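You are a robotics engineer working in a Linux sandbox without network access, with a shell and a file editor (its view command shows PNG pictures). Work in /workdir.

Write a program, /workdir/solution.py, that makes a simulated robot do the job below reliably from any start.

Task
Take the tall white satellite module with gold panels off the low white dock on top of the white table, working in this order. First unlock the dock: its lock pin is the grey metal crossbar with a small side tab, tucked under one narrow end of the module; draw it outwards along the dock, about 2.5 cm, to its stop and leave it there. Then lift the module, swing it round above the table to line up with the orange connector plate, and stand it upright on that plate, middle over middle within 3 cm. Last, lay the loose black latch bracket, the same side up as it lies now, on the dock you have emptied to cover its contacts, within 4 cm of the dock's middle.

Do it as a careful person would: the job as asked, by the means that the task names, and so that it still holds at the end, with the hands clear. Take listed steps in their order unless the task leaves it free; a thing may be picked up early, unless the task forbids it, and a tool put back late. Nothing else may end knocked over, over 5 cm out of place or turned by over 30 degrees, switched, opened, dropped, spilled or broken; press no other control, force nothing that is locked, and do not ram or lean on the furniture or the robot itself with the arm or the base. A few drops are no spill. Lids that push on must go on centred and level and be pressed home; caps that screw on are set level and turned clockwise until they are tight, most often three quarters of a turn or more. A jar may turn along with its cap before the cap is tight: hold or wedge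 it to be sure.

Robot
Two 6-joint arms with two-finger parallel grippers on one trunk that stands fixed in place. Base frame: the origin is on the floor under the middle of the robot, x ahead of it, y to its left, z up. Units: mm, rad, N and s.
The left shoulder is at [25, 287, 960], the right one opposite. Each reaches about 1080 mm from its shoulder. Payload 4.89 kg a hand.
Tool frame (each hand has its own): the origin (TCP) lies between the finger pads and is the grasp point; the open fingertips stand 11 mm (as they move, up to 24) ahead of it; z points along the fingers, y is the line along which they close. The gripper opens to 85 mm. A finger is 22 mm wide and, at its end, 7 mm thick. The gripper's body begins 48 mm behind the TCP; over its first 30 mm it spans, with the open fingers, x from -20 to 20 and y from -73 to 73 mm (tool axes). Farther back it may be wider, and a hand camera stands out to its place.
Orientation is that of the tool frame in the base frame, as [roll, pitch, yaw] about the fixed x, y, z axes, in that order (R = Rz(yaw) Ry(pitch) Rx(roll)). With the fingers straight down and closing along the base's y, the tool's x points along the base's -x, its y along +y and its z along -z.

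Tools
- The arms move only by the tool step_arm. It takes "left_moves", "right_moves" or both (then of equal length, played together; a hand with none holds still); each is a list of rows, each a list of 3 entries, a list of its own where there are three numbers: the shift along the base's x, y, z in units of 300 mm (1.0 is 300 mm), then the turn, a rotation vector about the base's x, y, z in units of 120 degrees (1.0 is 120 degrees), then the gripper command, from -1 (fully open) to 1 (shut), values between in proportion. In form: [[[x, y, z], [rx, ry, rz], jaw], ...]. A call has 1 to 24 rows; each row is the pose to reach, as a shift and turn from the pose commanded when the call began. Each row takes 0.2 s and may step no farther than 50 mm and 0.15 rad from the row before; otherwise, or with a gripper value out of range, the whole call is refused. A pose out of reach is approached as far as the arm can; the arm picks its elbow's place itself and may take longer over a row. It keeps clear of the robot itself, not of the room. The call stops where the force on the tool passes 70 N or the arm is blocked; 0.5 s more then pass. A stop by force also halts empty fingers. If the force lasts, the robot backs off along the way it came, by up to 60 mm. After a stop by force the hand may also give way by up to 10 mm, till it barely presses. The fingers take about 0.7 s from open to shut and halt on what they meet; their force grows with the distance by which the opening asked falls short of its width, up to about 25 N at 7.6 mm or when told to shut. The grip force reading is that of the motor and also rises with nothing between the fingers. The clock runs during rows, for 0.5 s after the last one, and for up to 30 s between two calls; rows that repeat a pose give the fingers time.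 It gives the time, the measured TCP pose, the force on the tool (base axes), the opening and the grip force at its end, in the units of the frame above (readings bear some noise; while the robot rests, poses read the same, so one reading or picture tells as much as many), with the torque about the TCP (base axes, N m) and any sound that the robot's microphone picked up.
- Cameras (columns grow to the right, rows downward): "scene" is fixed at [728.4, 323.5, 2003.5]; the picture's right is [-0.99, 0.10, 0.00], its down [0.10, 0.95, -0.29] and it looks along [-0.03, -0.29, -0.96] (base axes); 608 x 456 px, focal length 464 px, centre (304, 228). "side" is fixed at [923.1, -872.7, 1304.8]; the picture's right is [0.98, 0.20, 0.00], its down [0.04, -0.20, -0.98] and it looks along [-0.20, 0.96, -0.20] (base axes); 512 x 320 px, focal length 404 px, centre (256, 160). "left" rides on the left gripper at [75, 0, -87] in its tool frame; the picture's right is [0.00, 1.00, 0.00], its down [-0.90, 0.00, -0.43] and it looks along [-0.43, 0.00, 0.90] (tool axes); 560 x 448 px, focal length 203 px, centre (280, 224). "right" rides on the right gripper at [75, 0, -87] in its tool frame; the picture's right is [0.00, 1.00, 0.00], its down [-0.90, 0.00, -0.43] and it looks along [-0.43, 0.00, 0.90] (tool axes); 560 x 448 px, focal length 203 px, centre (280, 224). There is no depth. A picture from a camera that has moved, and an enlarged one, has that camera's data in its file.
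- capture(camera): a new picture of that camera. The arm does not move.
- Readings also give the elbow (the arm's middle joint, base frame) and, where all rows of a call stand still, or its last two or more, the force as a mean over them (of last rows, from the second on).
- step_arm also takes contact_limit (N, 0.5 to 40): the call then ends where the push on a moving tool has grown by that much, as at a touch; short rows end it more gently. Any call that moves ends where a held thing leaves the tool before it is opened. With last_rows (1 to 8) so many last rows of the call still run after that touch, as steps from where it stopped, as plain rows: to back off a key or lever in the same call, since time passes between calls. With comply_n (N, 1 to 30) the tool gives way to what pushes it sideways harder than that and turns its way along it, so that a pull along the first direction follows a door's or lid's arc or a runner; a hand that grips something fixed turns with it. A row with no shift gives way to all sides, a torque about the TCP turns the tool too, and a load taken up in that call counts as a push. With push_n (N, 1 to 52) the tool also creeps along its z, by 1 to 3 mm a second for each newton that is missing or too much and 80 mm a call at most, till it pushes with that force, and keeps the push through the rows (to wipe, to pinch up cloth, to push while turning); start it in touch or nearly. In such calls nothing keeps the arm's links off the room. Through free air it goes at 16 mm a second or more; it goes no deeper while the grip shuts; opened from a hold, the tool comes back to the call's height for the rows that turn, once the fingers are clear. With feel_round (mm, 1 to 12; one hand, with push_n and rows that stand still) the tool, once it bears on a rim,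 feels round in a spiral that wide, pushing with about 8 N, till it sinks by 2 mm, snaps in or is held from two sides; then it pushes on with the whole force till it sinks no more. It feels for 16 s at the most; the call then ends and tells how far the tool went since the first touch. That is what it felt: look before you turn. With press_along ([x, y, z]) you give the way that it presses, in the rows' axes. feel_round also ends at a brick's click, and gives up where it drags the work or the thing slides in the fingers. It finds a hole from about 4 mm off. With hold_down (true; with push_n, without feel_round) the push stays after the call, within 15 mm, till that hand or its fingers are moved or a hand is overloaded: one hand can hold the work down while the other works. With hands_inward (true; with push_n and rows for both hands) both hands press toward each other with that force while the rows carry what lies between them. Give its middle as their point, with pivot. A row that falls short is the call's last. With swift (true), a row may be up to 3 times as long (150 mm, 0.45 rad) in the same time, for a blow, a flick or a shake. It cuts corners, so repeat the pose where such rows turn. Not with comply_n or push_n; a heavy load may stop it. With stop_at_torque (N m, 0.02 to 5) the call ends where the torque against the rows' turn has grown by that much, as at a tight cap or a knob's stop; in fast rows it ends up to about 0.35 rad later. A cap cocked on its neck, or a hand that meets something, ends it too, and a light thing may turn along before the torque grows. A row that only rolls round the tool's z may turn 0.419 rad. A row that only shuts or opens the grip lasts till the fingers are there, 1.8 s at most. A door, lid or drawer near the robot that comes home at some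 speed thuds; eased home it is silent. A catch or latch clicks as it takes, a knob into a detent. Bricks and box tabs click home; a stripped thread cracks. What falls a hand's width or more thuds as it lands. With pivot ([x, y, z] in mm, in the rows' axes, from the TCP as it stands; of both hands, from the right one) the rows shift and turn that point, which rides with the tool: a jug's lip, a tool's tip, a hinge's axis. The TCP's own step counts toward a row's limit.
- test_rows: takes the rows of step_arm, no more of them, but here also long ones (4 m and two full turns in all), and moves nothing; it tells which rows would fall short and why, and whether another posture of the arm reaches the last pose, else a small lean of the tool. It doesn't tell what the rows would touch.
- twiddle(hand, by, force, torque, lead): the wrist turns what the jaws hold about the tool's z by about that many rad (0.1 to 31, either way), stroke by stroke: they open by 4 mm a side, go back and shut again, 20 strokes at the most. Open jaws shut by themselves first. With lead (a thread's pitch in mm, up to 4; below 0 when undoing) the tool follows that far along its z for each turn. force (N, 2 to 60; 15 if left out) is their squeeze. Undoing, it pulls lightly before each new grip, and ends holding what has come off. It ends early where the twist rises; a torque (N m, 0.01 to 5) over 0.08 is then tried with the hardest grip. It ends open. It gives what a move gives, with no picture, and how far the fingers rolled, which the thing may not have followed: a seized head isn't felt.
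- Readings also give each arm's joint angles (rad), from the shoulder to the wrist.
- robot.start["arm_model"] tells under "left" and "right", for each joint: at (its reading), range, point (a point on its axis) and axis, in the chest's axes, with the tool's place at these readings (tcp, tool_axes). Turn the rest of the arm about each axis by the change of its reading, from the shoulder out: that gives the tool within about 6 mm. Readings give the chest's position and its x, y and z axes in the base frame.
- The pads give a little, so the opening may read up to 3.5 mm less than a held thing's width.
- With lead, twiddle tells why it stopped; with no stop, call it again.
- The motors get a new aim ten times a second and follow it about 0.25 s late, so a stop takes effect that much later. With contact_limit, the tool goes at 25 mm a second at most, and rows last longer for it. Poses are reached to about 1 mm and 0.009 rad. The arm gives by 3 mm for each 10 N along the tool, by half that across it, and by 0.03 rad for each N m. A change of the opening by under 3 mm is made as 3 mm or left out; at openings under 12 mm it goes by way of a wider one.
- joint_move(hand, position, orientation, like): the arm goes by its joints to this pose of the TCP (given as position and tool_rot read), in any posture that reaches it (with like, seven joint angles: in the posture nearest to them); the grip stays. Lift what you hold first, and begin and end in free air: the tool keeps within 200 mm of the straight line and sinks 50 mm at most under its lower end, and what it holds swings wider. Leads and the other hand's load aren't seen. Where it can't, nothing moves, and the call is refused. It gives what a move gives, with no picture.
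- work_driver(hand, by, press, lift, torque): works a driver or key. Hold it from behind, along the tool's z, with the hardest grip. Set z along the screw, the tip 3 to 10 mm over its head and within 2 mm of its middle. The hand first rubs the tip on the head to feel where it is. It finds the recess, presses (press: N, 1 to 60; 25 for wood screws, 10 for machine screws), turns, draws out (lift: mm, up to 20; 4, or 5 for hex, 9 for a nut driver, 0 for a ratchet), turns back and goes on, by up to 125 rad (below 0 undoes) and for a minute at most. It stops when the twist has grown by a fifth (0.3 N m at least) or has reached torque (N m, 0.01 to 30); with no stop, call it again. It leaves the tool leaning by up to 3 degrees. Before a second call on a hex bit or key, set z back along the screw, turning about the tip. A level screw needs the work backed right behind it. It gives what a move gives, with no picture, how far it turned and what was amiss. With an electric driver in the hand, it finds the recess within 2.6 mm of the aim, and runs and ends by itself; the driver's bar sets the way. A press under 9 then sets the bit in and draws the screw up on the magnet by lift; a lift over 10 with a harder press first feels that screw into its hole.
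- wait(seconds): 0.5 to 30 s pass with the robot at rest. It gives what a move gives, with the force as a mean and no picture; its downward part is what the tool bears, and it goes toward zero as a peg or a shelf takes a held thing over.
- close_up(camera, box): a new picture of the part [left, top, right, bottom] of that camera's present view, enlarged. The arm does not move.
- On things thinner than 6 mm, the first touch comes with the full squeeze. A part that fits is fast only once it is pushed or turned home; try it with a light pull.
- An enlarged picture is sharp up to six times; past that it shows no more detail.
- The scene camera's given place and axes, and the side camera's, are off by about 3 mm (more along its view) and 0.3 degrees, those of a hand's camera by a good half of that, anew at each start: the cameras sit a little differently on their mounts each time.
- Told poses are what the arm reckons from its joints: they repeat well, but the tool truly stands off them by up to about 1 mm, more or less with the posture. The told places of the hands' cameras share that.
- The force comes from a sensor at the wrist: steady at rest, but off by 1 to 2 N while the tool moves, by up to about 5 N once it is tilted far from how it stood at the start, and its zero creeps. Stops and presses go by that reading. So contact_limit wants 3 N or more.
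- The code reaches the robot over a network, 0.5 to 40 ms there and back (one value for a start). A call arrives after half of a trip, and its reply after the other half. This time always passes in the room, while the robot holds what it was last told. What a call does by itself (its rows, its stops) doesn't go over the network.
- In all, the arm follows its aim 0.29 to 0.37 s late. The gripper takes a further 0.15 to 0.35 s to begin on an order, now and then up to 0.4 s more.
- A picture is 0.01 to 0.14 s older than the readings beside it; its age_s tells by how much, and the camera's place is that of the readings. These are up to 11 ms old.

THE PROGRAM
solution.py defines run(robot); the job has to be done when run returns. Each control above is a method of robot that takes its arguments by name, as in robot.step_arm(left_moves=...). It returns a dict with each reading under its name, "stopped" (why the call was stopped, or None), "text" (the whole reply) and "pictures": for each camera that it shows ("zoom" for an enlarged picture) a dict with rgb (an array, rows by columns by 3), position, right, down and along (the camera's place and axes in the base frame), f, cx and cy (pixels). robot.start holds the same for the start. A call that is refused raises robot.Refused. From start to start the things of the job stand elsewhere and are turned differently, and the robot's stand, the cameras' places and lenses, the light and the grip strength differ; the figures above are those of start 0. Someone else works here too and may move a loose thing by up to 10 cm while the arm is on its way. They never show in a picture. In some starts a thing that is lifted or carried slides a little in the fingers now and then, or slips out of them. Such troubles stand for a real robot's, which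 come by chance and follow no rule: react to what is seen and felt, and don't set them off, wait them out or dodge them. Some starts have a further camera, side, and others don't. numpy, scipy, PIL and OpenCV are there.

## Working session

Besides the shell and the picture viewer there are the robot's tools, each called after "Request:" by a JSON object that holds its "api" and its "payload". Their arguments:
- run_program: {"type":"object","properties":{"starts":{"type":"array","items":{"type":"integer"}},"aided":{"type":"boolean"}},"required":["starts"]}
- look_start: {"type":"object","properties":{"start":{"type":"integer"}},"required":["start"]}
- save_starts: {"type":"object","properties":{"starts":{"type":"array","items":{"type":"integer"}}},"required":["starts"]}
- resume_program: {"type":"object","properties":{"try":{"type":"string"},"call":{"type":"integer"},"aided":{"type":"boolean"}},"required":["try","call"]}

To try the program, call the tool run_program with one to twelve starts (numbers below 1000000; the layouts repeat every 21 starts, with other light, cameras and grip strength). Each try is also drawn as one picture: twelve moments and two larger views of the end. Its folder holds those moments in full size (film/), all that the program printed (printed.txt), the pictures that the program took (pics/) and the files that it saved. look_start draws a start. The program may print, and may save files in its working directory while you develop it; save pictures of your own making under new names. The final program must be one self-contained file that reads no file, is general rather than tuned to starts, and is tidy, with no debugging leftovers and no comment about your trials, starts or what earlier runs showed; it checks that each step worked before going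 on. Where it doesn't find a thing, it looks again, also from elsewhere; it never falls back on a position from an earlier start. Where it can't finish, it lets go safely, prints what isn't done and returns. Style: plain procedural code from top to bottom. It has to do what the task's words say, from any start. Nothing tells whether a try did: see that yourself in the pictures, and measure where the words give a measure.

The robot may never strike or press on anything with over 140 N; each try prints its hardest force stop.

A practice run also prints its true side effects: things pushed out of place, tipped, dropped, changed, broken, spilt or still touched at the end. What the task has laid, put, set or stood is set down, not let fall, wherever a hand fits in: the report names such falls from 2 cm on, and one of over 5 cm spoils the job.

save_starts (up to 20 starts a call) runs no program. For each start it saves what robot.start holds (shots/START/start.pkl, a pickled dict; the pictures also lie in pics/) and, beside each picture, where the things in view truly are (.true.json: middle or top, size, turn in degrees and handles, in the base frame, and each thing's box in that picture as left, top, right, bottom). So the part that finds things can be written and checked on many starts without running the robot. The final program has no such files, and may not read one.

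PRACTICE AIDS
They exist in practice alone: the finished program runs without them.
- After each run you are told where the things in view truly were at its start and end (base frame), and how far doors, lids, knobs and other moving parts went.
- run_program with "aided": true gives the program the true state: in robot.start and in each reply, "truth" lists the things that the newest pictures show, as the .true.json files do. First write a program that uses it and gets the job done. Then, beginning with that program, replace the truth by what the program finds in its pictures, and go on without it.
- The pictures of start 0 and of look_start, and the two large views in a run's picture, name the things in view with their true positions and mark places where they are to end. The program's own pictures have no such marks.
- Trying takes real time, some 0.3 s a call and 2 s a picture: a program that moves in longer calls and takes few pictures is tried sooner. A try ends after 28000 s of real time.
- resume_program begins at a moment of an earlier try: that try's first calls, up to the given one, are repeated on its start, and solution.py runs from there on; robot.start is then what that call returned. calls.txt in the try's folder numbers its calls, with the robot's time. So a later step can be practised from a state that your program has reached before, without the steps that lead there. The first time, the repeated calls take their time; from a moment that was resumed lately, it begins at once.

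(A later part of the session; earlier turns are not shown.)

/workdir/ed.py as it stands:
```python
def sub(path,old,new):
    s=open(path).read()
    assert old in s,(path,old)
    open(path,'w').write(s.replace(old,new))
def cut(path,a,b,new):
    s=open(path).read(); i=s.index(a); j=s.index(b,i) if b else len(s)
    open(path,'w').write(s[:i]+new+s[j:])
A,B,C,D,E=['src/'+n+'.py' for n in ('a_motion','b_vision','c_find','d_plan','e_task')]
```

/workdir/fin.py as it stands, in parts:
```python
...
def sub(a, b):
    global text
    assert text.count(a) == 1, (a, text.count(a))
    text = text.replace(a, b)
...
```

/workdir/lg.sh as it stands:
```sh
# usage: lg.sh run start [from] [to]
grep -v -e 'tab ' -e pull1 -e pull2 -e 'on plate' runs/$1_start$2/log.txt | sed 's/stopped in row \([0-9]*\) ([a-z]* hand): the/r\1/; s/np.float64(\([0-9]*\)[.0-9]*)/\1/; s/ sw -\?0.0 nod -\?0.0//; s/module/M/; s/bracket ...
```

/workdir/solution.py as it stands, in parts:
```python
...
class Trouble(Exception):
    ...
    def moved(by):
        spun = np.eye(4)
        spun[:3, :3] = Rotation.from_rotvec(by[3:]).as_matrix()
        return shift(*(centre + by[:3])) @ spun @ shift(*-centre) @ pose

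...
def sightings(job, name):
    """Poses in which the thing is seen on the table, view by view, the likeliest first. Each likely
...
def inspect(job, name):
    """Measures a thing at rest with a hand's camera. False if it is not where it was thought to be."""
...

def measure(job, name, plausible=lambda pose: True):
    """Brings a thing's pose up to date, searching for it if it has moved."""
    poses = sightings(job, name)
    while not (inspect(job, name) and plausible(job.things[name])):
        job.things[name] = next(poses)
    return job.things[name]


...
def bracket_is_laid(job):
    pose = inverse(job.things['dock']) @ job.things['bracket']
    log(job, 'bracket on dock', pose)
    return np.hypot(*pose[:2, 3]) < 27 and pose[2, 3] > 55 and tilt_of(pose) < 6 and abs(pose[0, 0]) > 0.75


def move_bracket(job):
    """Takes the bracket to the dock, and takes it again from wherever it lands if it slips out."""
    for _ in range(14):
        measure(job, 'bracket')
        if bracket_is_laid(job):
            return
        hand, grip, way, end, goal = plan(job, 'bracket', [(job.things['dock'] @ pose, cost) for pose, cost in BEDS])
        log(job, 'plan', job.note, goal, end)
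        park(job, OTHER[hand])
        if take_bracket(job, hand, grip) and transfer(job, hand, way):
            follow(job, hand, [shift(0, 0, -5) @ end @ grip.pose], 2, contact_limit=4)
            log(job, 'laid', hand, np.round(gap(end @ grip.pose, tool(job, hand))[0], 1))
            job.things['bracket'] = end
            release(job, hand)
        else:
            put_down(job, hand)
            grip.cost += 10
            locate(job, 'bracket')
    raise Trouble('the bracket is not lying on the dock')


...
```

```bash
cd /workdir; sh lg.sh 092 477 | cut -c1-130 | sed -n '6,60p'; echo; cat runs/092_start477/printed.txt | tail -3; echo; cat runs/091_start500/printed.txt | tail -3; grep -c . runs/091_start500/calls.txt; cat runs/091_start502/printed.txt | tail -3; cat runs/08[78]_start493/printed.txt | tail -3
```

```text
43s sighting plate scene [944.1 344.1 920.0 yaw 40.2] 0.96
43s plan (204, [('r', (30, -50, 20, 2)), ('l', (30, -10, 0, 2))]) None [921.6 56.7 920.0 yaw -117.2]
71s narrow R | F[3, -3, 4] op 28.8 N 0.1 
74s deep R 0.60 | F[2, -2, 4] op 29.1 N 1.4 r15 forc
76s bar shut R 0.00 | F[2, -2, 8] op 26.0 N 37.0 
82s    !! R 138.40 r8 held thing L the tool; the commanded pose is now the measured one [0.15 0.95 0.31 2.14 1.11 2.18] | F[3, -2,
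82s release R [1003.7 -41.1 1016.6 yaw -116.9 sw -0.5 nod -0.2] | F[3, -2, 4] op 0.0 N 28.7 r8 held 
92s sighting M scene [996.6 163.4 920.0 yaw 85.8] 0.82
102s inspect M L [991.5 159.6 925.1 yaw 84.6 sw 3.4 nod 3.7] 0.56
102s inspect M L [992.6 160.4 934.5 yaw 84.3 sw 6.0 nod 2.5] 0.44
102s inspect askew M L [738.5 136.2 1036.7 yaw -82.2 sw 55.4 nod -24.3] 0.62
109s sighting M scene [996.5 163.4 920.0 yaw 85.9] 0.82
116s inspect M L [990.8 161.0 927.3 yaw 88.6 sw 2.3 nod 2.4] 0.58
116s inspect M L [990.8 161.0 927.3 yaw 88.6 sw 2.3 nod 2.4] 0.58
116s inspect askew M L [951.8 172.9 915.9 yaw -97.8 sw 10.0 nod 0.3] 0.60
124s sighting plate scene [936.5 360.2 920.0 yaw 31.5] 0.90
124s STOPPED no arm can move the M where it has to go

Stopped: no arm can move the module where it has to go. Not done: stand the module on the plate; lay the bracket on the dock; check that the module still stands on the plate

Stopped: no arm can move the module where it has to go. Not done: stand the module on the plate; lay the bracket on the dock; check that the module still stands on the plate
63
Stopped: the module was not found. Not done: stand the module on the plate; lay the bracket on the dock; check that the module still stands on the plate
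Stopped: the module was not found. Not done: stand the module on the plate; lay the bracket on the dock; check that the module still stands on the plate
```

```bash
cd /workdir; cat src/a_motion.py
```

```text
"""Unlock the dock, stand the module on the orange plate, lay the bracket on the dock.

Units are mm, degrees and N. A pose is a 4 x 4 matrix in the base frame. A thing's own frame has
its origin in the middle of its underside, x along its length and z up. The module's x points to
the lock pin's end, and the long hinge bar by which it is carried is on its -y side.
"""
from contextlib import suppress
from itertools import product
from types import SimpleNamespace

import cv2
import numpy as np
from scipy import ndimage
from scipy.spatial.distance import cdist
from scipy.spatial.transform import Rotation

X, Y, Z = np.eye(3)
HANDS = ('left', 'right')
OTHER = {'left': 'right', 'right': 'left'}


class Trouble(Exception):
    """A step did not work."""


# ---------------------------------------------------------------- poses

def shift(x=0.0, y=0.0, z=0.0):
    pose = np.eye(4)
    pose[:3, 3] = x, y, z
    return pose


def turn(axis, degrees):
    pose = np.eye(4)
    pose[:3, :3] = Rotation.from_rotvec(axis * np.radians(degrees)).as_matrix()
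    return pose


def level(x, y, z, yaw):
    return shift(x, y, z) @ turn(Z, yaw)


def pointing(place, z, x):
    """The pose at this place whose z axis is z and whose x axis is nearest to x."""
    z = unit(z)
    x = unit(x - z * (z @ x))
    pose = shift(*place)
    pose[:3, :3] = np.column_stack([x, np.cross(z, x), z])
    return pose


def unit(v):
    return v / np.linalg.norm(v, axis=-1, keepdims=True)


def dot(a, b):
    return np.sum(a * b, axis=-1)


def inverse(pose):
    return np.linalg.inv(pose)


def apply(pose, points):
    return np.asarray(points, float) @ np.swapaxes(pose[..., :3, :3], -1, -2) + pose[..., None, :3, 3]


def spot(pose, x=0.0, y=0.0, z=0.0):
    return pose[..., :3, :] @ np.array([x, y, z, 1.0])


def yaw_of(pose):
    return np.degrees(np.arctan2(pose[1, 0], pose[0, 0]))


def tilt_of(pose):
    return np.degrees(np.arccos(np.clip(pose[2, 2], -1, 1)))


def wrap(degrees):
    return (degrees + 180) % 360 - 180


def gap(a, b):
    """Shift and rotation vector (rad) that lead from pose a to pose b."""
    return b[:3, 3] - a[:3, 3], Rotation.from_matrix(b[:3, :3] @ a[:3, :3].T).as_rotvec()


def blend(a, b, part):
    move, spin = gap(a, b)
    pose = shift(*(a[:3, 3] + part * move))
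    pose[:3, :3] = Rotation.from_rotvec(part * spin).as_matrix() @ a[:3, :3]
    return pose


# ---------------------------------------------------------------- the arms

ARM_BASE = np.array([60.0, -420.0, 960.0])      # the right arm's; the left arm is its mirror image
MIRROR = {'left': np.array([1, -1, 1]), 'right': np.array([1, 1, 1])}
UPPER_ARM, FOREARM, SIDE_STEP, WRIST, HAND = 425.0, 392.0, 134.0, 100.0, 242.0
JOINT_RANGE = np.array([[-2.8, 2.8], [-1.5, 1.85], [0.22, 2.7], [-1.05, 4.6], [0.3, 2.84], [-2.98, 2.98]])

# Balls that wrap an arm: upper arm, forearm, wrist, then the hand (place in the tool frame, radius).
HAND_BALLS = np.array([[0, 0, -170, 46], [0, 0, -115, 44], [75, 0, -87, 30], [-55, 0, -100, 24],
                       [0, 38, -62, 34], [0, -38, -62, 34], [0, 50, -25, 22], [0, -50, -25, 22],
                       [0, 44, 5, 15], [0, -44, 5, 15], [0, 0, 10, 16]], float)
RADII = np.concatenate([[58] * 7, [62, 50, 46, 44, 44, 44, 44, 44, 44, 48], [50, 50], HAND_BALLS[:, 3]])
LINKS, FINGERS = 19, 7                          # how many balls wrap the links and the fingers


def joints(hand, poses):
    """Joint angles (rad) for tool poses, elbow up; nan where the arm cannot take the pose."""
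    place, x, z = (poses[..., :3, k] * MIRROR[hand] for k in (3, 0, 2))
    wrist = place - HAND * z - ARM_BASE
    with np.errstate(invalid='ignore', divide='ignore'):
        q1 = np.arctan2(wrist[..., 1], wrist[..., 0]) - np.arcsin(SIDE_STEP / np.hypot(wrist[..., 0], wrist[..., 1]))
        out = np.stack([np.cos(q1), np.sin(q1), 0 * q1], -1)
        side = np.cross(Z, out)
        link = unit(np.cross(z, side))
        far, high = dot(wrist - WRIST * link, out), (wrist - WRIST * link)[..., 2]
        q3 = np.arccos((far ** 2 + high ** 2 - UPPER_ARM ** 2 - FOREARM ** 2) / (2 * UPPER_ARM * FOREARM))
        q2 = np.arctan2(far, high) - np.arctan2(FOREARM * np.sin(q3), UPPER_ARM + FOREARM * np.cos(q3))
        q4 = (q2 + q3 - np.arctan2(-link[..., 2], dot(link, out)) + 1.3) % (2 * np.pi) - 1.3
        q6 = np.arctan2(dot(np.cross(x, link), z), -dot(link, x))
        q = np.stack([q1, q2, q3, q4, np.arccos(dot(z, side)), q6], -1)
        fine = np.all((q > JOINT_RANGE[:, 0]) & (q < JOINT_RANGE[:, 1]), -1)
    return np.where(fine[..., None], q, np.nan)


def reaches(hand, poses):
    return np.isfinite(joints(hand, poses)[..., 0])


def posture(hand, q):
    """Tool poses, and the middles of the balls that wrap the arm, for joint angles."""
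    q1, q2, q3, q4, q5, q6 = np.moveaxis(np.asarray(q)[..., None], -2, 0)
    out = np.cos(q1) * X + np.sin(q1) * Y
    side = np.cross(Z, out)
    elbow = ARM_BASE + UPPER_ARM * (np.sin(q2) * out + np.cos(q2) * Z)
    end = elbow + FOREARM * (np.sin(q2 + q3) * out + np.cos(q2 + q3) * Z)
    link = np.cos(q2 + q3 - q4) * out - np.sin(q2 + q3 - q4) * Z
    wrist = end + SIDE_STEP * side + WRIST * link
    z = np.cos(q5) * side + np.sin(q5) * np.cross(side, link)
    x = np.cross(link, z) * np.sin(q6) - link * np.cos(q6)
    balls = [ARM_BASE + (elbow - ARM_BASE) * k + 138 * side for k in np.linspace(0.2, 1, 7)]
    balls += [elbow + (end - elbow) * k + 7 * side for k in np.linspace(0, 1, 10)]
    balls += [end + SIDE_STEP * side, wrist]
    place, x, z = (wrist + HAND * z) * MIRROR[hand], x * MIRROR[hand], z * MIRROR[hand]
    poses = np.zeros(place.shape[:-1] + (4, 4))
    poses[..., :3, :] = np.stack([x, np.cross(z, x), z, place], -1)
    poses[..., 3, 3] = 1
    return poses, np.concatenate([np.stack(balls, -2) * MIRROR[hand], apply(poses, HAND_BALLS[:, :3])], -2)


def tool(job, hand):
    pose = shift(*job.reading[hand + '_position'])
    pose[:3, :3] = Rotation.from_euler('xyz', job.reading[hand + '_tool_rot']).as_matrix()
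    return pose


def angles(job, hand):
    return np.delete(job.reading[hand + '_joint angles'], 2)


def opening(job, hand):
    return job.reading[hand + '_opening']


def force(job, hand):
    return np.array(job.reading[hand + '_contact_force'])


# ---------------------------------------------------------------- keeping clear

TABLE = 920.0
SIZE = {'module': (252, 112, 250), 'dock': (280, 128, 74), 'plate': (208, 133, 45), 'bracket': (148, 111, 21)}
BOXES = {**{name: [size] for name, size in SIZE.items()}, 'module': [(252, 112, 205), (214, 104, 233), (158, 112, 250)]}
CHEST = (shift(20, 0, 0), (300, 1100, 900))
NECK = (shift(-100, 0, 900), (200, 100, 800))
ARM_GAP = 60.0                                  # the robot does not let its arms come nearer than this


def box_distance(points, pose, size):
    beyond = np.abs(apply(inverse(pose), points) - [0, 0, size[2] / 2]) - np.array(size) / 2
    return np.linalg.norm(np.maximum(beyond, 0), axis=-1) + np.minimum(beyond.max(-1), 0)


def room(job, hand, q, touching=(), skip=(), others=None):
    """Clearance of the arm at joint angles q, with the other arm as it is or in each of the postures
    given. The fingers may meet the things that they are touching, and the hand may then go low."""
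    balls = posture(hand, q)[1]
    clear = np.minimum(box_distance(balls, *CHEST), box_distance(balls, *NECK))
    for other in posture(OTHER[hand], [angles(job, OTHER[hand])] if others is None else others)[1]:
        clear = np.minimum(clear, (cdist(balls.reshape(-1, 3), other) - RADII).min(-1).reshape(clear.shape) - ARM_GAP)
    outer, inner = slice(LINKS + 1, None), slice(0, LINKS - 2, 2)
    own = np.linalg.norm(balls[..., outer, None, :] - balls[..., None, inner, :], axis=-1) - RADII[inner]
    clear[..., outer] = np.minimum(clear[..., outer], own.min(-1))
    arm = slice(3, -FINGERS if touching else None)
    clear[..., arm] = np.minimum(clear[..., arm], balls[..., arm, 2] - TABLE - (0 if touching else 45))
    for name, pose in job.things.items():
        part = slice(-FINGERS if name in touching else None)
        for size in BOXES[name] * (name not in skip):
            clear[..., part] = np.minimum(clear[..., part], box_distance(balls[..., part, :], pose, size))
    return np.nan_to_num((clear - RADII).min(-1), nan=-1e3)


def joint_line(a, b):
    count = 2 + int(np.abs(b - a) @ [30, 28, 20, 12, 9, 7] * 0.6)
    return np.linspace(a, b, count)


def route(job, hand, goal, attempt=0):
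    """Joint angles along a free way to the goal's joint angles, by a point in between if need be."""
    start = angles(job, hand)
    need = min(25, *(room(job, hand, np.array([start, goal])) - 3))
    spread = np.random.default_rng(attempt).normal(size=(600, 6)) * [0.45, 0.4, 0.4, 0.5, 0.4, 0.4]
    share = np.linspace(0, 1, 5)[np.arange(600) % 5, None]
    vias = np.clip(start + share * (goal - start) + spread * np.linspace(0, 1.5, 600)[:, None], *JOINT_RANGE.T)
    vias = vias[room(job, hand, vias) > need]
    length = np.linalg.norm(vias - start, axis=1) + np.linalg.norm(vias - goal, axis=1)
    for via in [start, *vias[np.argsort(length)]][30 * attempt:]:
        way = np.vstack([joint_line(start, via), joint_line(via, goal)])
        if room(job, hand, way).min() > need:
            return way
    return None


# ---------------------------------------------------------------- moving

def send(job, hand, poses, **options):
    """One step_arm call through these tool poses. False if it was stopped."""
    here = tool(job, hand)
    steps = [gap(here, pose) for pose in poses]
    jaw = float(np.clip(1 - job.jaw[hand] / 42.5, -1, 1))
    rows = [[(move / 300).tolist(), (spin / np.radians(120)).tolist(), jaw] for move, spin in steps]
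    job.reading = job.robot.step_arm(**{hand + '_moves': rows}, **options)
    return not job.reading['stopped']


def follow(job, hand, way, pace=42.0, **options):
    """Moves the tool along a list of poses by at most pace mm a row. False if it was stopped."""
    way = [tool(job, hand), *way]
    spans = [max(np.linalg.norm(move), 320 * np.linalg.norm(spin), 1e-6) for move, spin in map(gap, way, way[1:])]
    marks = np.concatenate([[0], np.cumsum(spans)])
    calls = int(marks[-1] // (20 * pace)) + 1
    for begin in np.arange(calls) * marks[-1] / calls:
        count = int(marks[-1] / calls // pace) + 1
        strides = np.ones(1) if count == 1 else np.concatenate([[0.5], np.ones(count - 1), [0.5]])
        stops = np.interp(begin + np.cumsum(strides) / strides.sum() * marks[-1] / calls, marks, np.arange(len(way)))
        index = np.minimum(stops.astype(int), len(way) - 2)
        poses = [blend(way[k], way[k + 1], stop - k) for k, stop in zip(index, stops)]
        if not send(job, hand, poses, **options) or np.linalg.norm(gap(tool(job, hand), poses[-1])[0]) > 15:
            return False
    return True


def set_jaw(job, hand, width):
    job.jaw[hand] = width
    send(job, hand, [tool(job, hand)])


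def parked(hand):
    return pointing(np.array([290.0, -500, 1270]) * MIRROR[hand], -Z, -X)


def travel(job, hand, goal):
    """Takes the empty hand to a tool pose by a free way, and by another if the arm falls short."""
    if not reaches(hand, goal):
        raise Trouble(f'the {hand} arm does not reach its goal')
    q = joints(hand, goal)
    for attempt in range(3):
        if np.abs(q - angles(job, hand)).max() < 0.005:
            return
        way = route(job, hand, q, attempt)
        if way is None and not np.allclose(goal, parked(hand)):
            park(job, OTHER[hand])
            park(job, hand)
            way = route(job, hand, q, attempt)
        if way is not None and follow(job, hand, posture(hand, way)[0]):
            return
    raise Trouble(f'the {hand} arm found no free way')


def park(job, hand):
    if hand != job.holder:
        travel(job, hand, parked(hand))


# ---------------------------------------------------------------- pictures

def camera_pose(picture):
    return pointing(picture['position'], np.array(picture['along'], float), np.array(picture['right'], float))


def project(picture, points):
    seen = apply(inverse(picture['pose']), points)
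    return picture['f'] * seen[..., :2] / np.maximum(seen[..., 2:], 1) + [picture['cx'] - 0.5, picture['cy'] - 0.5]


def lens(job, camera):
    """The camera's data as it stands now."""
    first = job.lenses[camera]
    return dict(first, pose=tool(job, camera) @ first['pose']) if camera in HANDS else first


def snap(job, camera, points=None):
    """A new picture, enlarged on these points if they are given."""
    view = lens(job, camera)
    full = np.array([view['cx'], view['cy']]) * 2
    if points is None:
        picture = job.robot.capture(camera=camera)['pictures'][camera]
    else:
        pixels = project(view, points)
        size = full * np.clip(np.max(np.ptp(pixels, axis=0) / full), 1 / 6, 1)
        corner = np.clip((pixels.min(0) + pixels.max(0) - size) / 2, 0, full - size)
        box = [int(side) for side in (*corner, *(corner + size))]
        picture = job.robot.close_up(camera=camera, box=box)['pictures']['zoom']
    return dict(picture, pose=camera_pose(picture), camera=camera)


def corners(pose, size, margin=0.0):
    signs = np.array(list(product((-1, 1), repeat=3)))
    return apply(pose, signs * (np.array(size) / 2 + margin) + [0, 0, size[2] / 2])


def viewpoint(job, hand, target, towards, distance, hidden_by=(), others=()):
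    """Takes the hand's camera to where it sees the target from about this direction and distance,
    clear of the postures that the other arm is going to take. False if there is no such place."""
    if hand == job.holder:
        return False
    mount = job.lenses[hand]['pose'][:3, 3]
    bearing, rise = np.degrees(np.arctan2(towards[1], towards[0])), np.degrees(np.arcsin(unit(towards)[2]))
    poses, costs = [], []
    for swing, lift, far, roll in product(range(-90, 91, 10), (-20, -10, 0, 10, 20), (1, 1.25, 1.6), (0, 90, 180, 270)):
        frame = shift(*target) @ turn(Z, bearing + swing) @ turn(Y, -90 - np.clip(rise + lift, 5, 88))
        poses.append(frame @ shift(0, 0, -far * distance) @ turn(Z, roll) @ shift(*-mount))
        costs.append(abs(swing) + 1.5 * abs(lift) + 60 * (far - 1))
    poses = np.array(poses)
    q = joints(hand, poses)
    sight = np.linspace(spot(poses, *mount), target, 14, axis=1)[:, :-2]
    others = np.array([angles(job, OTHER[hand]), *others])
    free = (np.linalg.norm(sight[:, :, None] - posture(OTHER[hand], others[0])[1], axis=-1) - RADII).min((1, 2)) > 40
    for name in hidden_by:
        if name in job.things:
            free &= box_distance(sight, job.things[name], SIZE[name]).min(1) > 40
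    costs = costs + 4 * np.abs(q - angles(job, hand)).sum(1)
    usable = np.flatnonzero(free & (room(job, hand, q, others=others) > 30))
    for k in usable[np.argsort(costs[usable])][:8]:
        if route(job, hand, q[k]) is not None:
            with suppress(Trouble):
                travel(job, hand, poses[k])
                return True
    return False


def begin(robot):
    job = SimpleNamespace(robot=robot, reading=robot.start, things={}, lenses={}, holder=None)
    job.jaw = dict.fromkeys(HANDS, 85.0)
    for camera in ('scene', *HANDS):
        picture = robot.start['pictures'][camera]
        carrier = tool(job, camera) if camera in HANDS else np.eye(4)
        job.lenses[camera] = dict(picture, pose=inverse(carrier) @ camera_pose(picture))
    return job
```

```bash
cd /workdir; cat > /tmp/e.py <<'E'
import sys; sys.path.insert(0,'/workdir')
from ed import *
sub(E,'''def measure(job, name, plausible=lambda pose: True):
    """Brings a thing's pose up to date, searching for it if it has moved."""
    poses = sightings(job, name)
    while not (inspect(job, name) and plausible(job.things[name])):
        job.things[name] = next(poses)
    return job.things[name]
''','''def measure(job, name, plausible=lambda pose: True, in_place=lambda job: False):
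    """Brings a thing's pose up to date, searching for it if it has moved. If it is then sighted in
    the place where it is to stay, no closer look is needed."""
    poses = sightings(job, name)
    while not (inspect(job, name) and plausible(job.things[name])):
        job.things[name] = next(poses)
        if in_place(job):
            break
    return job.things[name]
''')
sub(E,'''        measure(job, 'bracket')
        if bracket_is_laid(job):''','''        measure(job, 'bracket', in_place=bracket_is_laid)
        if bracket_is_laid(job):''')
E
python3 /tmp/e.py; python3 fin.py solution.py; cp solution.py final_094.py; rm -rf src_094; cp -r src src_094; wc -l solution.py
```

```text
unused def run
1368 lines; longest 120
1367 solution.py
```

Request:
{"api": "run_program", "payload": {"starts": [516,517,518,520,521,522,523,524,525,526,527,528]}}

```text
start 516: the program ran to its end; ended at 325 s after 89 calls; force stops 0; side effects: module tipped; spare plate tipped; spare plate on the floor; spare plate was pushed out of place; module was dropped, not set down; picture: runs/094_start516/film.png
truly, at the start (base frame, mm): corner dock lock pin middle [859.0, -317.0, 985.0], slid to 26.0 (shut 0.0, open 26.0); satellite module middle [892.0, -260.0, 1100.0], turned -107.0 degrees; spare connector plate middle [740.0, 139.0, 942.0], turned 145.0 degrees; small latch bracket middle [739.0, -189.0, 930.0], turned -122.0 degrees; corner dock middle [892.0, -260.0, 956.0], turned -107.0 degrees
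truly, at the end (base frame, mm): corner dock lock pin middle [852.0, -342.0, 985.0], slid to -0.0 (shut 0.0, open 26.0); satellite module middle [975.0, 136.0, 984.0], turned 18.0 degrees; spare connector plate middle [318.0, 465.0, 27.0], turned 51.0 degrees; small latch bracket middle [739.0, -189.0, 930.0], turned -122.0 degrees; corner dock middle [892.0, -260.0, 956.0], turned -107.0 degrees
truly, parts that move: corner dock lock pin slides from 0 (shut) to 26 (open) mm: 26 at the start, -0 to 26 on the way, -0 at the end
Stopped: the module was not found. Not done: stand the module on the plate; lay the bracket on the dock; check that the module still stands on the plate

start 517: the program ran to its end; ended at 260 s after 105 calls; force stops 0; side effects: none; picture: runs/094_start517/film.png
truly, at the start (base frame, mm): corner dock lock pin middle [789.0, -529.0, 985.0], slid to 26.0 (shut 0.0, open 26.0); satellite module middle [822.0, -472.0, 1100.0], turned -107.0 degrees; spare connector plate middle [870.0, 78.0, 942.0], turned -178.0 degrees; small latch bracket middle [653.0, -285.0, 930.0], turned 127.0 degrees; corner dock middle [822.0, -472.0, 956.0], turned -107.0 degrees
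truly, at the end (base frame, mm): corner dock lock pin middle [781.0, -554.0, 985.0], slid to -0.0 (shut 0.0, open 26.0); satellite module middle [867.0, 69.0, 1072.0], turned -178.0 degrees; spare connector plate middle [869.0, 79.0, 942.0], turned -179.0 degrees; small latch bracket middle [823.0, -473.0, 1005.0], turned 72.0 degrees; corner dock middle [822.0, -472.0, 956.0], turned -107.0 degrees
truly, parts that move: corner dock lock pin slides from 0 (shut) to 26 (open) mm: 26 at the start, -0 to 26 on the way, -0 at the end; corner dock contact block slides from 0 (shut) to 3 (open) mm: -0 at the start, -0 to 1.7 on the way, -0 at the end

start 518: the program ran to its end; ended at 192 s after 80 calls; force stops 0; side effects: none; picture: runs/094_start518/film.png
truly, at the start (base frame, mm): corner dock lock pin middle [860.0, -600.0, 985.0], slid to 26.0 (shut 0.0, open 26.0); satellite module middle [893.0, -542.0, 1100.0], turned -107.0 degrees; spare connector plate middle [853.0, 0.0, 942.0], turned 137.0 degrees; small latch bracket middle [682.0, -434.0, 930.0], turned 137.0 degrees; corner dock middle [893.0, -542.0, 956.0], turned -107.0 degrees
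truly, at the end (base frame, mm): corner dock lock pin middle [852.0, -625.0, 985.0], slid to -0.0 (shut 0.0, open 26.0); satellite module middle [851.0, 4.0, 1089.0], turned -39.0 degrees; spare connector plate middle [853.0, 0.0, 942.0], turned 137.0 degrees; small latch bracket middle [890.0, -544.0, 1005.0], turned 73.0 degrees; corner dock middle [893.0, -542.0, 956.0], turned -107.0 degrees
truly, parts that move: corner dock lock pin slides from 0 (shut) to 26 (open) mm: 26 at the start, -0 to 26 on the way, -0 at the end; corner dock contact block slides from 0 (shut) to 3 (open) mm: -0 at the start, -0 to -0 on the way, -0 at the end

start 520: the program ran to its end; ended at 239 s after 104 calls; force stops 0; side effects: none; picture: runs/094_start520/film.png
truly, at the start (base frame, mm): corner dock lock pin middle [860.0, -317.0, 985.0], slid to 26.0 (shut 0.0, open 26.0); satellite module middle [893.0, -259.0, 1100.0], turned -107.0 degrees; spare connector plate middle [752.0, 192.0, 942.0], turned -171.0 degrees; small latch bracket middle [767.0, -157.0, 930.0], turned 16.0 degrees; corner dock middle [893.0, -259.0, 956.0], turned -107.0 degrees
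truly, at the end (base frame, mm): corner dock lock pin middle [852.0, -342.0, 985.0], slid to -0.0 (shut 0.0, open 26.0); satellite module middle [751.0, 182.0, 1072.0], turned -171.0 degrees; spare connector plate middle [752.0, 192.0, 942.0], turned -171.0 degrees; small latch bracket middle [894.0, -261.0, 1005.0], turned 73.0 degrees; corner dock middle [893.0, -259.0, 956.0], turned -107.0 degrees
truly, parts that move: corner dock lock pin slides from 0 (shut) to 26 (open) mm: 26 at the start, -0 to 26 on the way, -0 at the end; corner dock contact block slides from 0 (shut) to 3 (open) mm: -0 at the start, -0 to 1.6 on the way, -0 at the end

start 521: the program ran to its end; ended at 260 s after 109 calls; force stops 0; side effects: none; picture: runs/094_start521/film.png
truly, at the start (base frame, mm): corner dock lock pin middle [860.0, -388.0, 985.0], slid to 26.0 (shut 0.0, open 26.0); satellite module middle [893.0, -330.0, 1100.0], turned -107.0 degrees; spare connector plate middle [778.0, 210.0, 942.0], turned -43.0 degrees; small latch bracket middle [748.0, -227.0, 930.0], turned 84.0 degrees; corner dock middle [893.0, -330.0, 956.0], turned -107.0 degrees
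truly, at the end (base frame, mm): corner dock lock pin middle [852.0, -412.0, 985.0], slid to -0.0 (shut 0.0, open 26.0); satellite module middle [788.0, 218.0, 1072.0], turned -43.0 degrees; spare connector plate middle [778.0, 210.0, 942.0], turned -43.0 degrees; small latch bracket middle [891.0, -329.0, 1005.0], turned 73.0 degrees; corner dock middle [893.0, -330.0, 956.0], turned -107.0 degrees
truly, parts that move: corner dock lock pin slides from 0 (shut) to 26 (open) mm: 26 at the start, -0 to 26 on the way, -0 at the end; corner dock contact block slides from 0 (shut) to 3 (open) mm: -0 at the start, -0 to 1.6 on the way, -0 at the end

start 522: the program ran to its end; ended at 272 s after 110 calls; force stops 0; side effects: none; picture: runs/094_start522/film.png
truly, at the start (base frame, mm): corner dock lock pin middle [789.0, 107.0, 985.0], slid to 26.0 (shut 0.0, open 26.0); satellite module middle [822.0, 164.0, 1100.0], turned -107.0 degrees; spare connector plate middle [695.0, 575.0, 942.0], turned -154.0 degrees; small latch bracket middle [554.0, 110.0, 930.0], turned 5.0 degrees; corner dock middle [822.0, 164.0, 956.0], turned -107.0 degrees
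truly, at the end (base frame, mm): corner dock lock pin middle [781.0, 82.0, 985.0], slid to 0.0 (shut 0.0, open 26.0); satellite module middle [698.0, 564.0, 1072.0], turned -155.0 degrees; spare connector plate middle [695.0, 575.0, 942.0], turned -154.0 degrees; small latch bracket middle [820.0, 165.0, 1005.0], turned 73.0 degrees; corner dock middle [822.0, 164.0, 956.0], turned -107.0 degrees
truly, parts that move: corner dock lock pin slides from 0 (shut) to 26 (open) mm: 26 at the start, -0 to 26 on the way, 0 at the end; corner dock contact block slides from 0 (shut) to 3 (open) mm: -0 at the start, -0 to 1.4 on the way, -0 at the end

start 523: the program ran to its end; ended at 181 s after 82 calls; force stops 0; side effects: none; picture: runs/094_start523/film.png
truly, at the start (base frame, mm): corner dock lock pin middle [859.0, 36.0, 985.0], slid to 26.0 (shut 0.0, open 26.0); satellite module middle [892.0, 94.0, 1100.0], turned -107.0 degrees; spare connector plate middle [757.0, 552.0, 942.0], turned -157.0 degrees; small latch bracket middle [783.0, 227.0, 930.0], turned 93.0 degrees; corner dock middle [892.0, 94.0, 956.0], turned -107.0 degrees
truly, at the end (base frame, mm): corner dock lock pin middle [852.0, 12.0, 985.0], slid to -0.0 (shut 0.0, open 26.0); satellite module middle [761.0, 539.0, 1072.0], turned -157.0 degrees; spare connector plate middle [757.0, 552.0, 942.0], turned -157.0 degrees; small latch bracket middle [894.0, 93.0, 1005.0], turned 73.0 degrees; corner dock middle [892.0, 94.0, 956.0], turned -107.0 degrees
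truly, parts that move: corner dock lock pin slides from 0 (shut) to 26 (open) mm: 26 at the start, -0 to 26 on the way, -0 at the end; corner dock contact block slides from 0 (shut) to 3 (open) mm: -0 at the start, -0 to 1.5 on the way, -0 at the end

start 524: the program ran to its end; ended at 287 s after 124 calls; force stops 0; side effects: none; picture: runs/094_start524/film.png
truly, at the start (base frame, mm): corner dock lock pin middle [860.0, -246.0, 985.0], slid to 26.0 (shut 0.0, open 26.0); satellite module middle [892.0, -189.0, 1100.0], turned -107.0 degrees; spare connector plate middle [901.0, 403.0, 942.0], turned 103.0 degrees; small latch bracket middle [740.0, -174.0, 930.0], turned 110.0 degrees; corner dock middle [892.0, -189.0, 956.0], turned -107.0 degrees
truly, at the end (base frame, mm): corner dock lock pin middle [852.0, -271.0, 985.0], slid to -0.0 (shut 0.0, open 26.0); satellite module middle [903.0, 405.0, 1089.0], turned -71.0 degrees; spare connector plate middle [901.0, 403.0, 942.0], turned 103.0 degrees; small latch bracket middle [894.0, -191.0, 1005.0], turned 73.0 degrees; corner dock middle [892.0, -189.0, 956.0], turned -107.0 degrees
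truly, parts that move: corner dock lock pin slides from 0 (shut) to 26 (open) mm: 26 at the start, -0 to 26 on the way, -0 at the end; corner dock contact block slides from 0 (shut) to 3 (open) mm: -0 at the start, -0 to 1.7 on the way, -0 at the end

start 525: the program ran to its end; ended at 256 s after 105 calls; force stops 0; side effects: none; picture: runs/094_start525/film.png
truly, at the start (base frame, mm): corner dock lock pin middle [930.0, -175.0, 985.0], slid to 26.0 (shut 0.0, open 26.0); satellite module middle [963.0, -118.0, 1100.0], turned -107.0 degrees; spare connector plate middle [848.0, 316.0, 942.0], turned -91.0 degrees; small latch bracket middle [738.0, -164.0, 930.0], turned 56.0 degrees; corner dock middle [963.0, -118.0, 956.0], turned -107.0 degrees
truly, at the end (base frame, mm): corner dock lock pin middle [922.0, -200.0, 985.0], slid to -0.0 (shut 0.0, open 26.0); satellite module middle [859.0, 315.0, 1072.0], turned -90.0 degrees; spare connector plate middle [848.0, 316.0, 942.0], turned -91.0 degrees; small latch bracket middle [962.0, -120.0, 1005.0], turned 63.0 degrees; corner dock middle [963.0, -118.0, 956.0], turned -107.0 degrees
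truly, parts that move: corner dock lock pin slides from 0 (shut) to 26 (open) mm: 26 at the start, -0 to 26 on the way, -0 at the end; corner dock contact block slides from 0 (shut) to 3 (open) mm: -0 at the start, -0 to 1.8 on the way, -0 at the end

start 526: the program ran to its end; ended at 193 s after 79 calls; force stops 0; side effects: none; picture: runs/094_start526/film.png
truly, at the start (base frame, mm): corner dock lock pin middle [859.0, 36.0, 985.0], slid to 26.0 (shut 0.0, open 26.0); satellite module middle [892.0, 94.0, 1100.0], turned -107.0 degrees; spare connector plate middle [812.0, 670.0, 942.0], turned -78.0 degrees; small latch bracket middle [699.0, 144.0, 930.0], turned -107.0 degrees; corner dock middle [892.0, 94.0, 956.0], turned -107.0 degrees
truly, at the end (base frame, mm): corner dock lock pin middle [852.0, 12.0, 985.0], slid to -0.0 (shut 0.0, open 26.0); satellite module middle [823.0, 670.0, 1072.0], turned -79.0 degrees; spare connector plate middle [812.0, 670.0, 942.0], turned -78.0 degrees; small latch bracket middle [894.0, 95.0, 1005.0], turned -117.0 degrees; corner dock middle [892.0, 94.0, 956.0], turned -107.0 degrees
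truly, parts that move: corner dock lock pin slides from 0 (shut) to 26 (open) mm: 26 at the start, -0 to 26 on the way, -0 at the end; corner dock contact block slides from 0 (shut) to 3 (open) mm: -0 at the start, -0 to -0 on the way, -0 at the end

start 527: the program ran to its end; ended at 318 s after 86 calls; force stops 0; side effects: module tipped; module was dropped, not set down; satellite module was let fall 12 cm into its place; picture: runs/094_start527/film.png
truly, at the start (base frame, mm): corner dock lock pin middle [859.0, -246.0, 985.0], slid to 26.0 (shut 0.0, open 26.0); satellite module middle [892.0, -189.0, 1100.0], turned -107.0 degrees; spare connector plate middle [779.0, 361.0, 942.0], turned -50.0 degrees; small latch bracket middle [634.0, -242.0, 930.0], turned -178.0 degrees; corner dock middle [892.0, -189.0, 956.0], turned -107.0 degrees
truly, at the end (base frame, mm): corner dock lock pin middle [852.0, -271.0, 985.0], slid to -0.0 (shut 0.0, open 26.0); satellite module middle [646.0, -81.0, 975.0], turned -105.0 degrees; spare connector plate middle [779.0, 361.0, 942.0], turned -50.0 degrees; small latch bracket middle [649.0, -349.0, 930.0], turned -138.0 degrees; corner dock middle [892.0, -189.0, 956.0], turned -107.0 degrees
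truly, parts that move: corner dock lock pin slides from 0 (shut) to 26 (open) mm: 26 at the start, -0 to 26 on the way, -0 at the end
Stopped: the module was not found. Not done: stand the module on the plate; lay the bracket on the dock; check that the module still stands on the plate

start 528: the program ran to its end; ended at 324 s after 142 calls; force stops 0; side effects: none; picture: runs/094_start528/film.png
truly, at the start (base frame, mm): corner dock lock pin middle [1001.0, -246.0, 985.0], slid to 26.0 (shut 0.0, open 26.0); satellite module middle [1034.0, -189.0, 1100.0], turned -107.0 degrees; spare connector plate middle [967.0, 184.0, 942.0], turned -72.0 degrees; small latch bracket middle [832.0, -214.0, 930.0], turned -153.0 degrees; corner dock middle [1034.0, -189.0, 956.0], turned -107.0 degrees
truly, at the end (base frame, mm): corner dock lock pin middle [993.0, -271.0, 985.0], slid to -0.0 (shut 0.0, open 26.0); satellite module middle [977.0, 186.0, 1072.0], turned -73.0 degrees; spare connector plate middle [967.0, 184.0, 942.0], turned -72.0 degrees; small latch bracket middle [1031.0, -187.0, 1005.0], turned -107.0 degrees; corner dock middle [1034.0, -189.0, 956.0], turned -107.0 degrees
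truly, parts that move: corner dock lock pin slides from 0 (shut) to 26 (open) mm: 26 at the start, -0 to 26 on the way, -0 at the end; corner dock contact block slides from 0 (shut) to 3 (open) mm: -0 at the start, -0 to 1.9 on the way, -0 at the end
```

```bash
cd /workdir; for s in 516 527; do echo == $s; sed -n '26,48p' runs/094_start$s/calls.txt | cut -c1-200; done; ls runs/094_start516/film runs/094_start527/film
```

```text
== 516
26 34.4 s step_arm
27 34.4 s close_up
28 38.3 s step_arm
29 38.3 s capture
30 39.0 s close_up
31 54.2 s step_arm
32 55.7 s step_arm
33 57.3 s step_arm
34 58.7 s step_arm
35 62.2 s step_arm
36 63.6 s step_arm
37 66.7 s step_arm
38 69.2 s step_arm
39 70.6 s step_arm
40 72.2 s step_arm
41 77.1 s step_arm
42 77.1 s capture
43 77.7 s close_up
44 77.8 s close_up
45 77.8 s close_up
46 111.4 s step_arm
47 111.5 s capture
48 112.0 s close_up
== 527
26 34.8 s step_arm
27 34.8 s close_up
28 39.2 s step_arm
29 39.2 s capture
30 39.8 s close_up
31 60.8 s step_arm
32 62.3 s step_arm
33 63.9 s step_arm
34 65.2 s step_arm
35 69.0 s step_arm
36 70.2 s step_arm
37 74.4 s step_arm
38 77.3 s step_arm
39 79.8 s step_arm
40 81.7 s step_arm
41 86.4 s step_arm
42 86.4 s capture
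43 87.0 s close_up
44 87.0 s close_up
45 87.0 s close_up
46 120.7 s step_arm
47 120.7 s capture
48 121.3 s close_up
runs/094_start516/film:
00_0s.png
01_6s.png
02_9s.png
03_22s.png
04_38s.png
05_62s.png
06_77s.png
07_130s.png
08_161s.png
09_230s.png
10_286s.png
11_325s.png

runs/094_start527/film:
00_0s.png
01_7s.png
02_9s.png
03_29s.png
04_39s.png
05_74s.png
06_86s.png
07_140s.png
08_168s.png
09_221s.png
10_255s.png
11_318s.png
```

View /workdir/runs/094_start516/film.png

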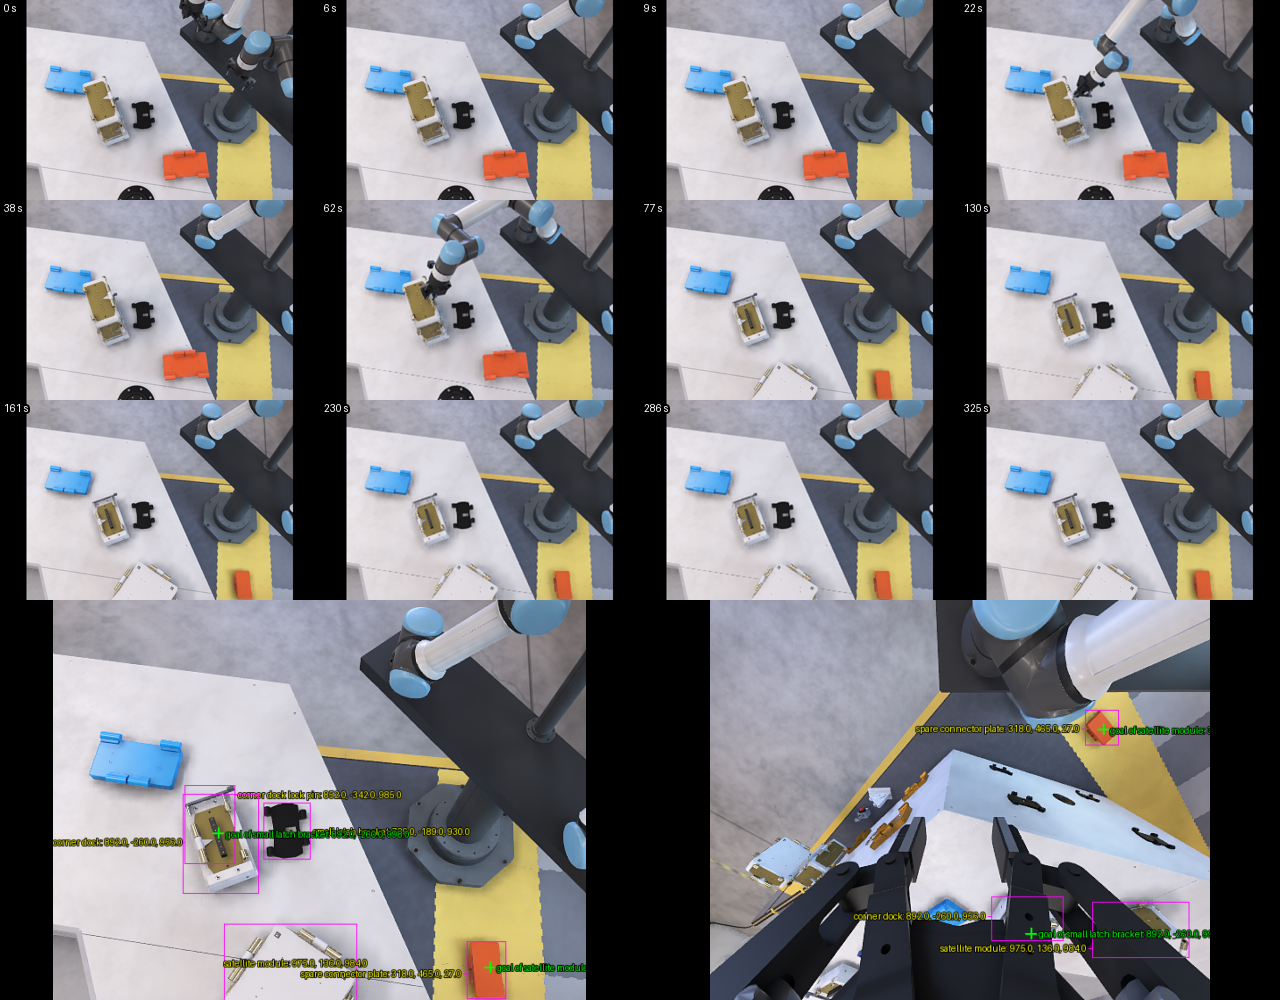

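View /workdir/runs/094_start527/film.png

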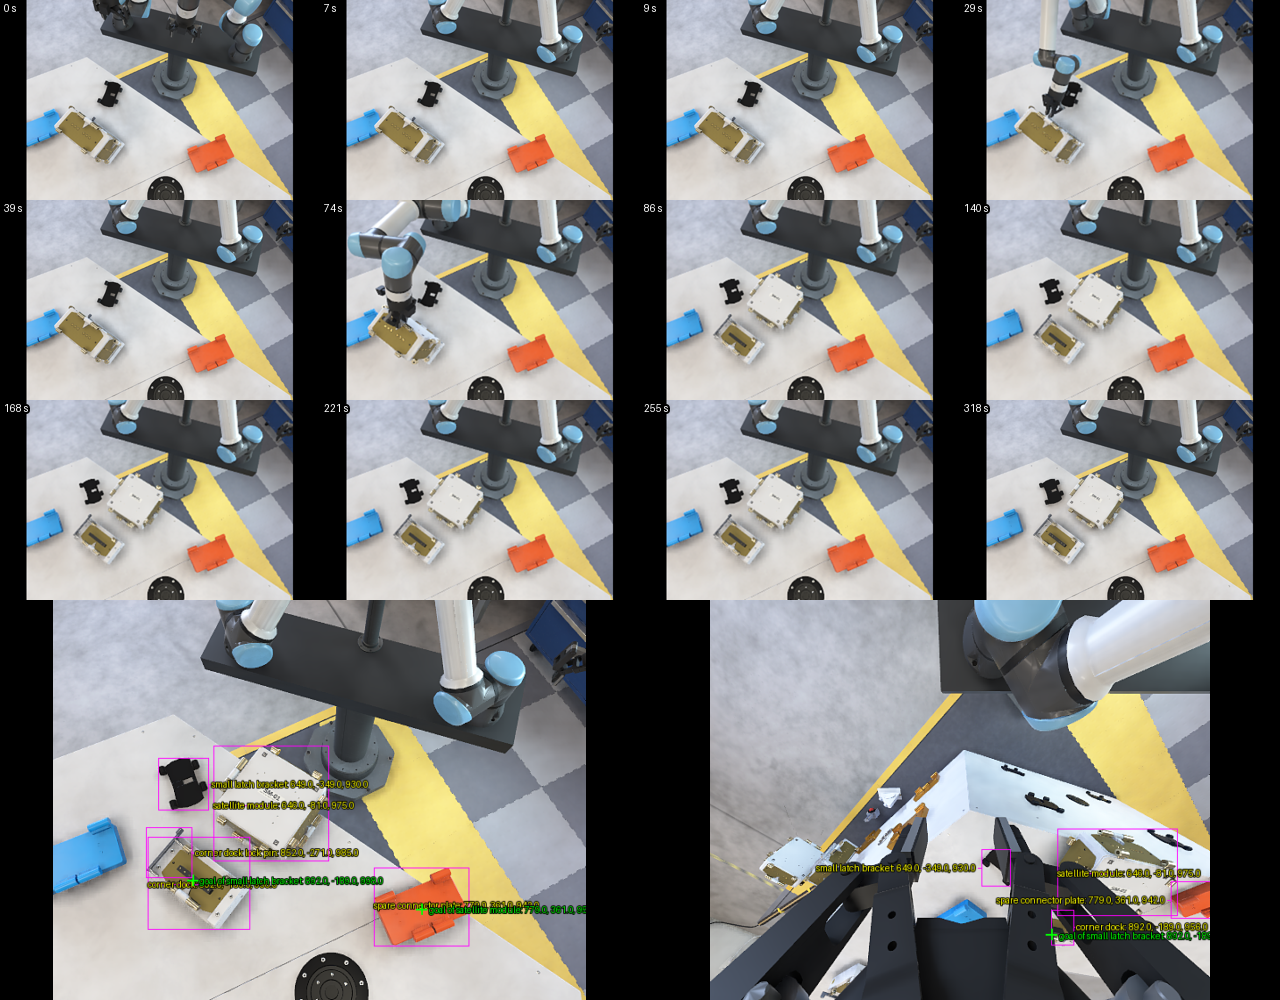

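```bash
cd /workdir; cat slips.py | head -50; cat src/z_log.py; cat mk.sh; cat src/x_drop.py; cat src/x_res.py
```

```text
import glob,re,sys
seen={}
for d in sorted(glob.glob('runs/0[3-9]*_start*')):
    try: L=open(d+'/log.txt').read().split('\n')
    except: continue
    if not any('tab' in l for l in L): continue
    s=int(d.split('start')[1]); ev=[]; t0=None; kind=None
    for l in L:
        m=re.match(r'(\d+)s ',l)
        if not m: continue
        t=int(m.group(1))
        if 'bar shut' in l: t0=t; kind='M'
        if 'waist shut' in l: t0=t; kind='B'
        if 'held' in l and t0 is not None and kind: ev.append(f'{kind}+{t-t0}'); kind=None
    seen.setdefault(s,[]).append((d[5:8],ev,'STOP' if any('STOPPED' in l for l in L) else ''))
print(len(seen))
for s,v in seen.items():
    if any(e for _,e,_ in v): print(s,v)


NAMES={'module':'satellite module','dock':'corner dock','plate':'spare connector plate','bracket':'small latch bracket'}
def truths(o):
    T={t['name']:t for t in o.get('truth',[])}
    return {k:(T[n]['centre'],T[n]['yaw'],T[n]['tilt'],T[n]['foot_top_z'][0]) for k,n in NAMES.items() if n in T}
LOG=open('log.txt','w')
def fmt(a):
    if isinstance(a,np.ndarray) and a.shape==(4,4):
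        return f"[{a[0,3]:.1f} {a[1,3]:.1f} {a[2,3]:.1f} yaw {yaw_of(a):.1f} sw {lean_of(a)[0]:.1f} nod {lean_of(a)[1]:.1f}]"
    if isinstance(a,float): return f'{a:.2f}'
    return str(a)
def log(job,*a):
    o=job.reading; s=f"{o['clock']:.0f}s "+' '.join(map(fmt,a))
    if len(a)>1 and isinstance(a[1],str) and a[1] in HANDS:
        h=a[1]; s+=f" | F{np.round(force(job,h)).astype(int).tolist()} op {opening(job,h)} N {o[h+'_finger_force']} {str(o.get('stopped') or '')[:40]}"
    LOG.write(s+'\n'); LOG.flush()
_send=send
def send(job,hand,poses,**o):
    ok=_send(job,hand,poses,**o)
    odd=[l for l in job.reading['text'].split('\n') if not l.startswith(('clock','left','right','chest'))]
    e=np.linalg.norm(gap(tool(job,hand),poses[-1])[0])
    if (odd and not o.get('contact_limit')) or (ok and e>6): log(job,'   !!',hand,round(e,1),' '.join(odd)[:200],angles(job,hand).round(2))
    if ok and e>6:
        mv,sp=gap(tool(job,hand),poses[-1])
        try: log(job,'   why',job.robot.test_rows(**{hand+'_moves':[[(mv/300).tolist(),(sp/np.radians(120)).tolist(),0]]})['text'][:300].replace('\n',' '))
        except Exception as x: log(job,'   why',x)
    if not ok and o.get('contact_limit',0)>=30: log(job,'   !!',hand,' '.join(odd)[:60])
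    return ok
cat src/a_motion.py src/b_vision.py src/c_find.py src/d_plan.py src/e_task.py src/z_log.py $@ > solution.py; python3 -c "import ast;ast.parse(open('solution.py').read())"

def tr(job):
    r=job.robot.capture(camera='scene'); t=truths(r).get('bracket'); log(job,'   TRUTH',t)
def run(robot):
    job=begin(robot); rng=np.random.default_rng(int(abs(robot.start['left_position'][0])*10))
    survey(job); unlock(job); move_module(job); move_bracket(job)
    for k in range(7):
        start=job.things['bracket']; hand=nearest_hands(job.things['dock'])[0]
        grip=[g for g in job.grips['bracket'] if g.label==0 and reaches(hand,start@np.array(g.take)).all()]
        for _ in range(200):
            end=job.things['dock']@level(rng.uniform(-90,90),rng.uniform(-115,-35),73,rng.uniform(0,360))
            ways=[(g,carry_way(job,'bracket',hand,g,start,end)) for g in grip if reaches(hand,end@g.pose)]; ways=[w for w in ways if w[1] is not None]
            if ways: break
        g,way=ways[0]; log(job,'=== DROP',inverse(job.things['dock'])@end); park(job,OTHER[hand])
        take_bracket(job,hand,g) and carry(job,hand,'bracket',way,20)
        release(job,hand,'bracket'); park(job,hand); tr(job)
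        try: locate(job,'bracket'); move_bracket(job); tr(job)
        except Trouble as e: log(job,'FAILED',e); return


def resumed(robot):
    start = dict(robot.wait(seconds=0.5), pictures={})
    for c in ('scene', *HANDS):
        r = robot.capture(camera=c); start['pictures'][c] = r['pictures'][c]
    job = begin(SimpleNamespace(start=start))
    job.robot = robot
    T = {t['name']: t for t in robot.capture(camera='scene')['truth']}
    job.things = {k: level(*T[n]['centre'][:2], T[n]['foot_top_z'][0], T[n]['yaw']) for k, n in NAMES.items() if n in T}
    job.clutter = np.zeros(GRID_POINTS.shape[:2], bool)
    return job


def true_offset(robot):
    T = {t['name']: t for t in robot.capture(camera='scene')['truth']}
    m, p = T['satellite module'], T['spare connector plate']
    return np.round(turn(Z, m['yaw'])[:3, :3].T @ (np.array(m['centre']) - p['centre']), 1), m['tilt'], wrap(m['yaw'] - p['yaw'] + 180), p['centre']
```

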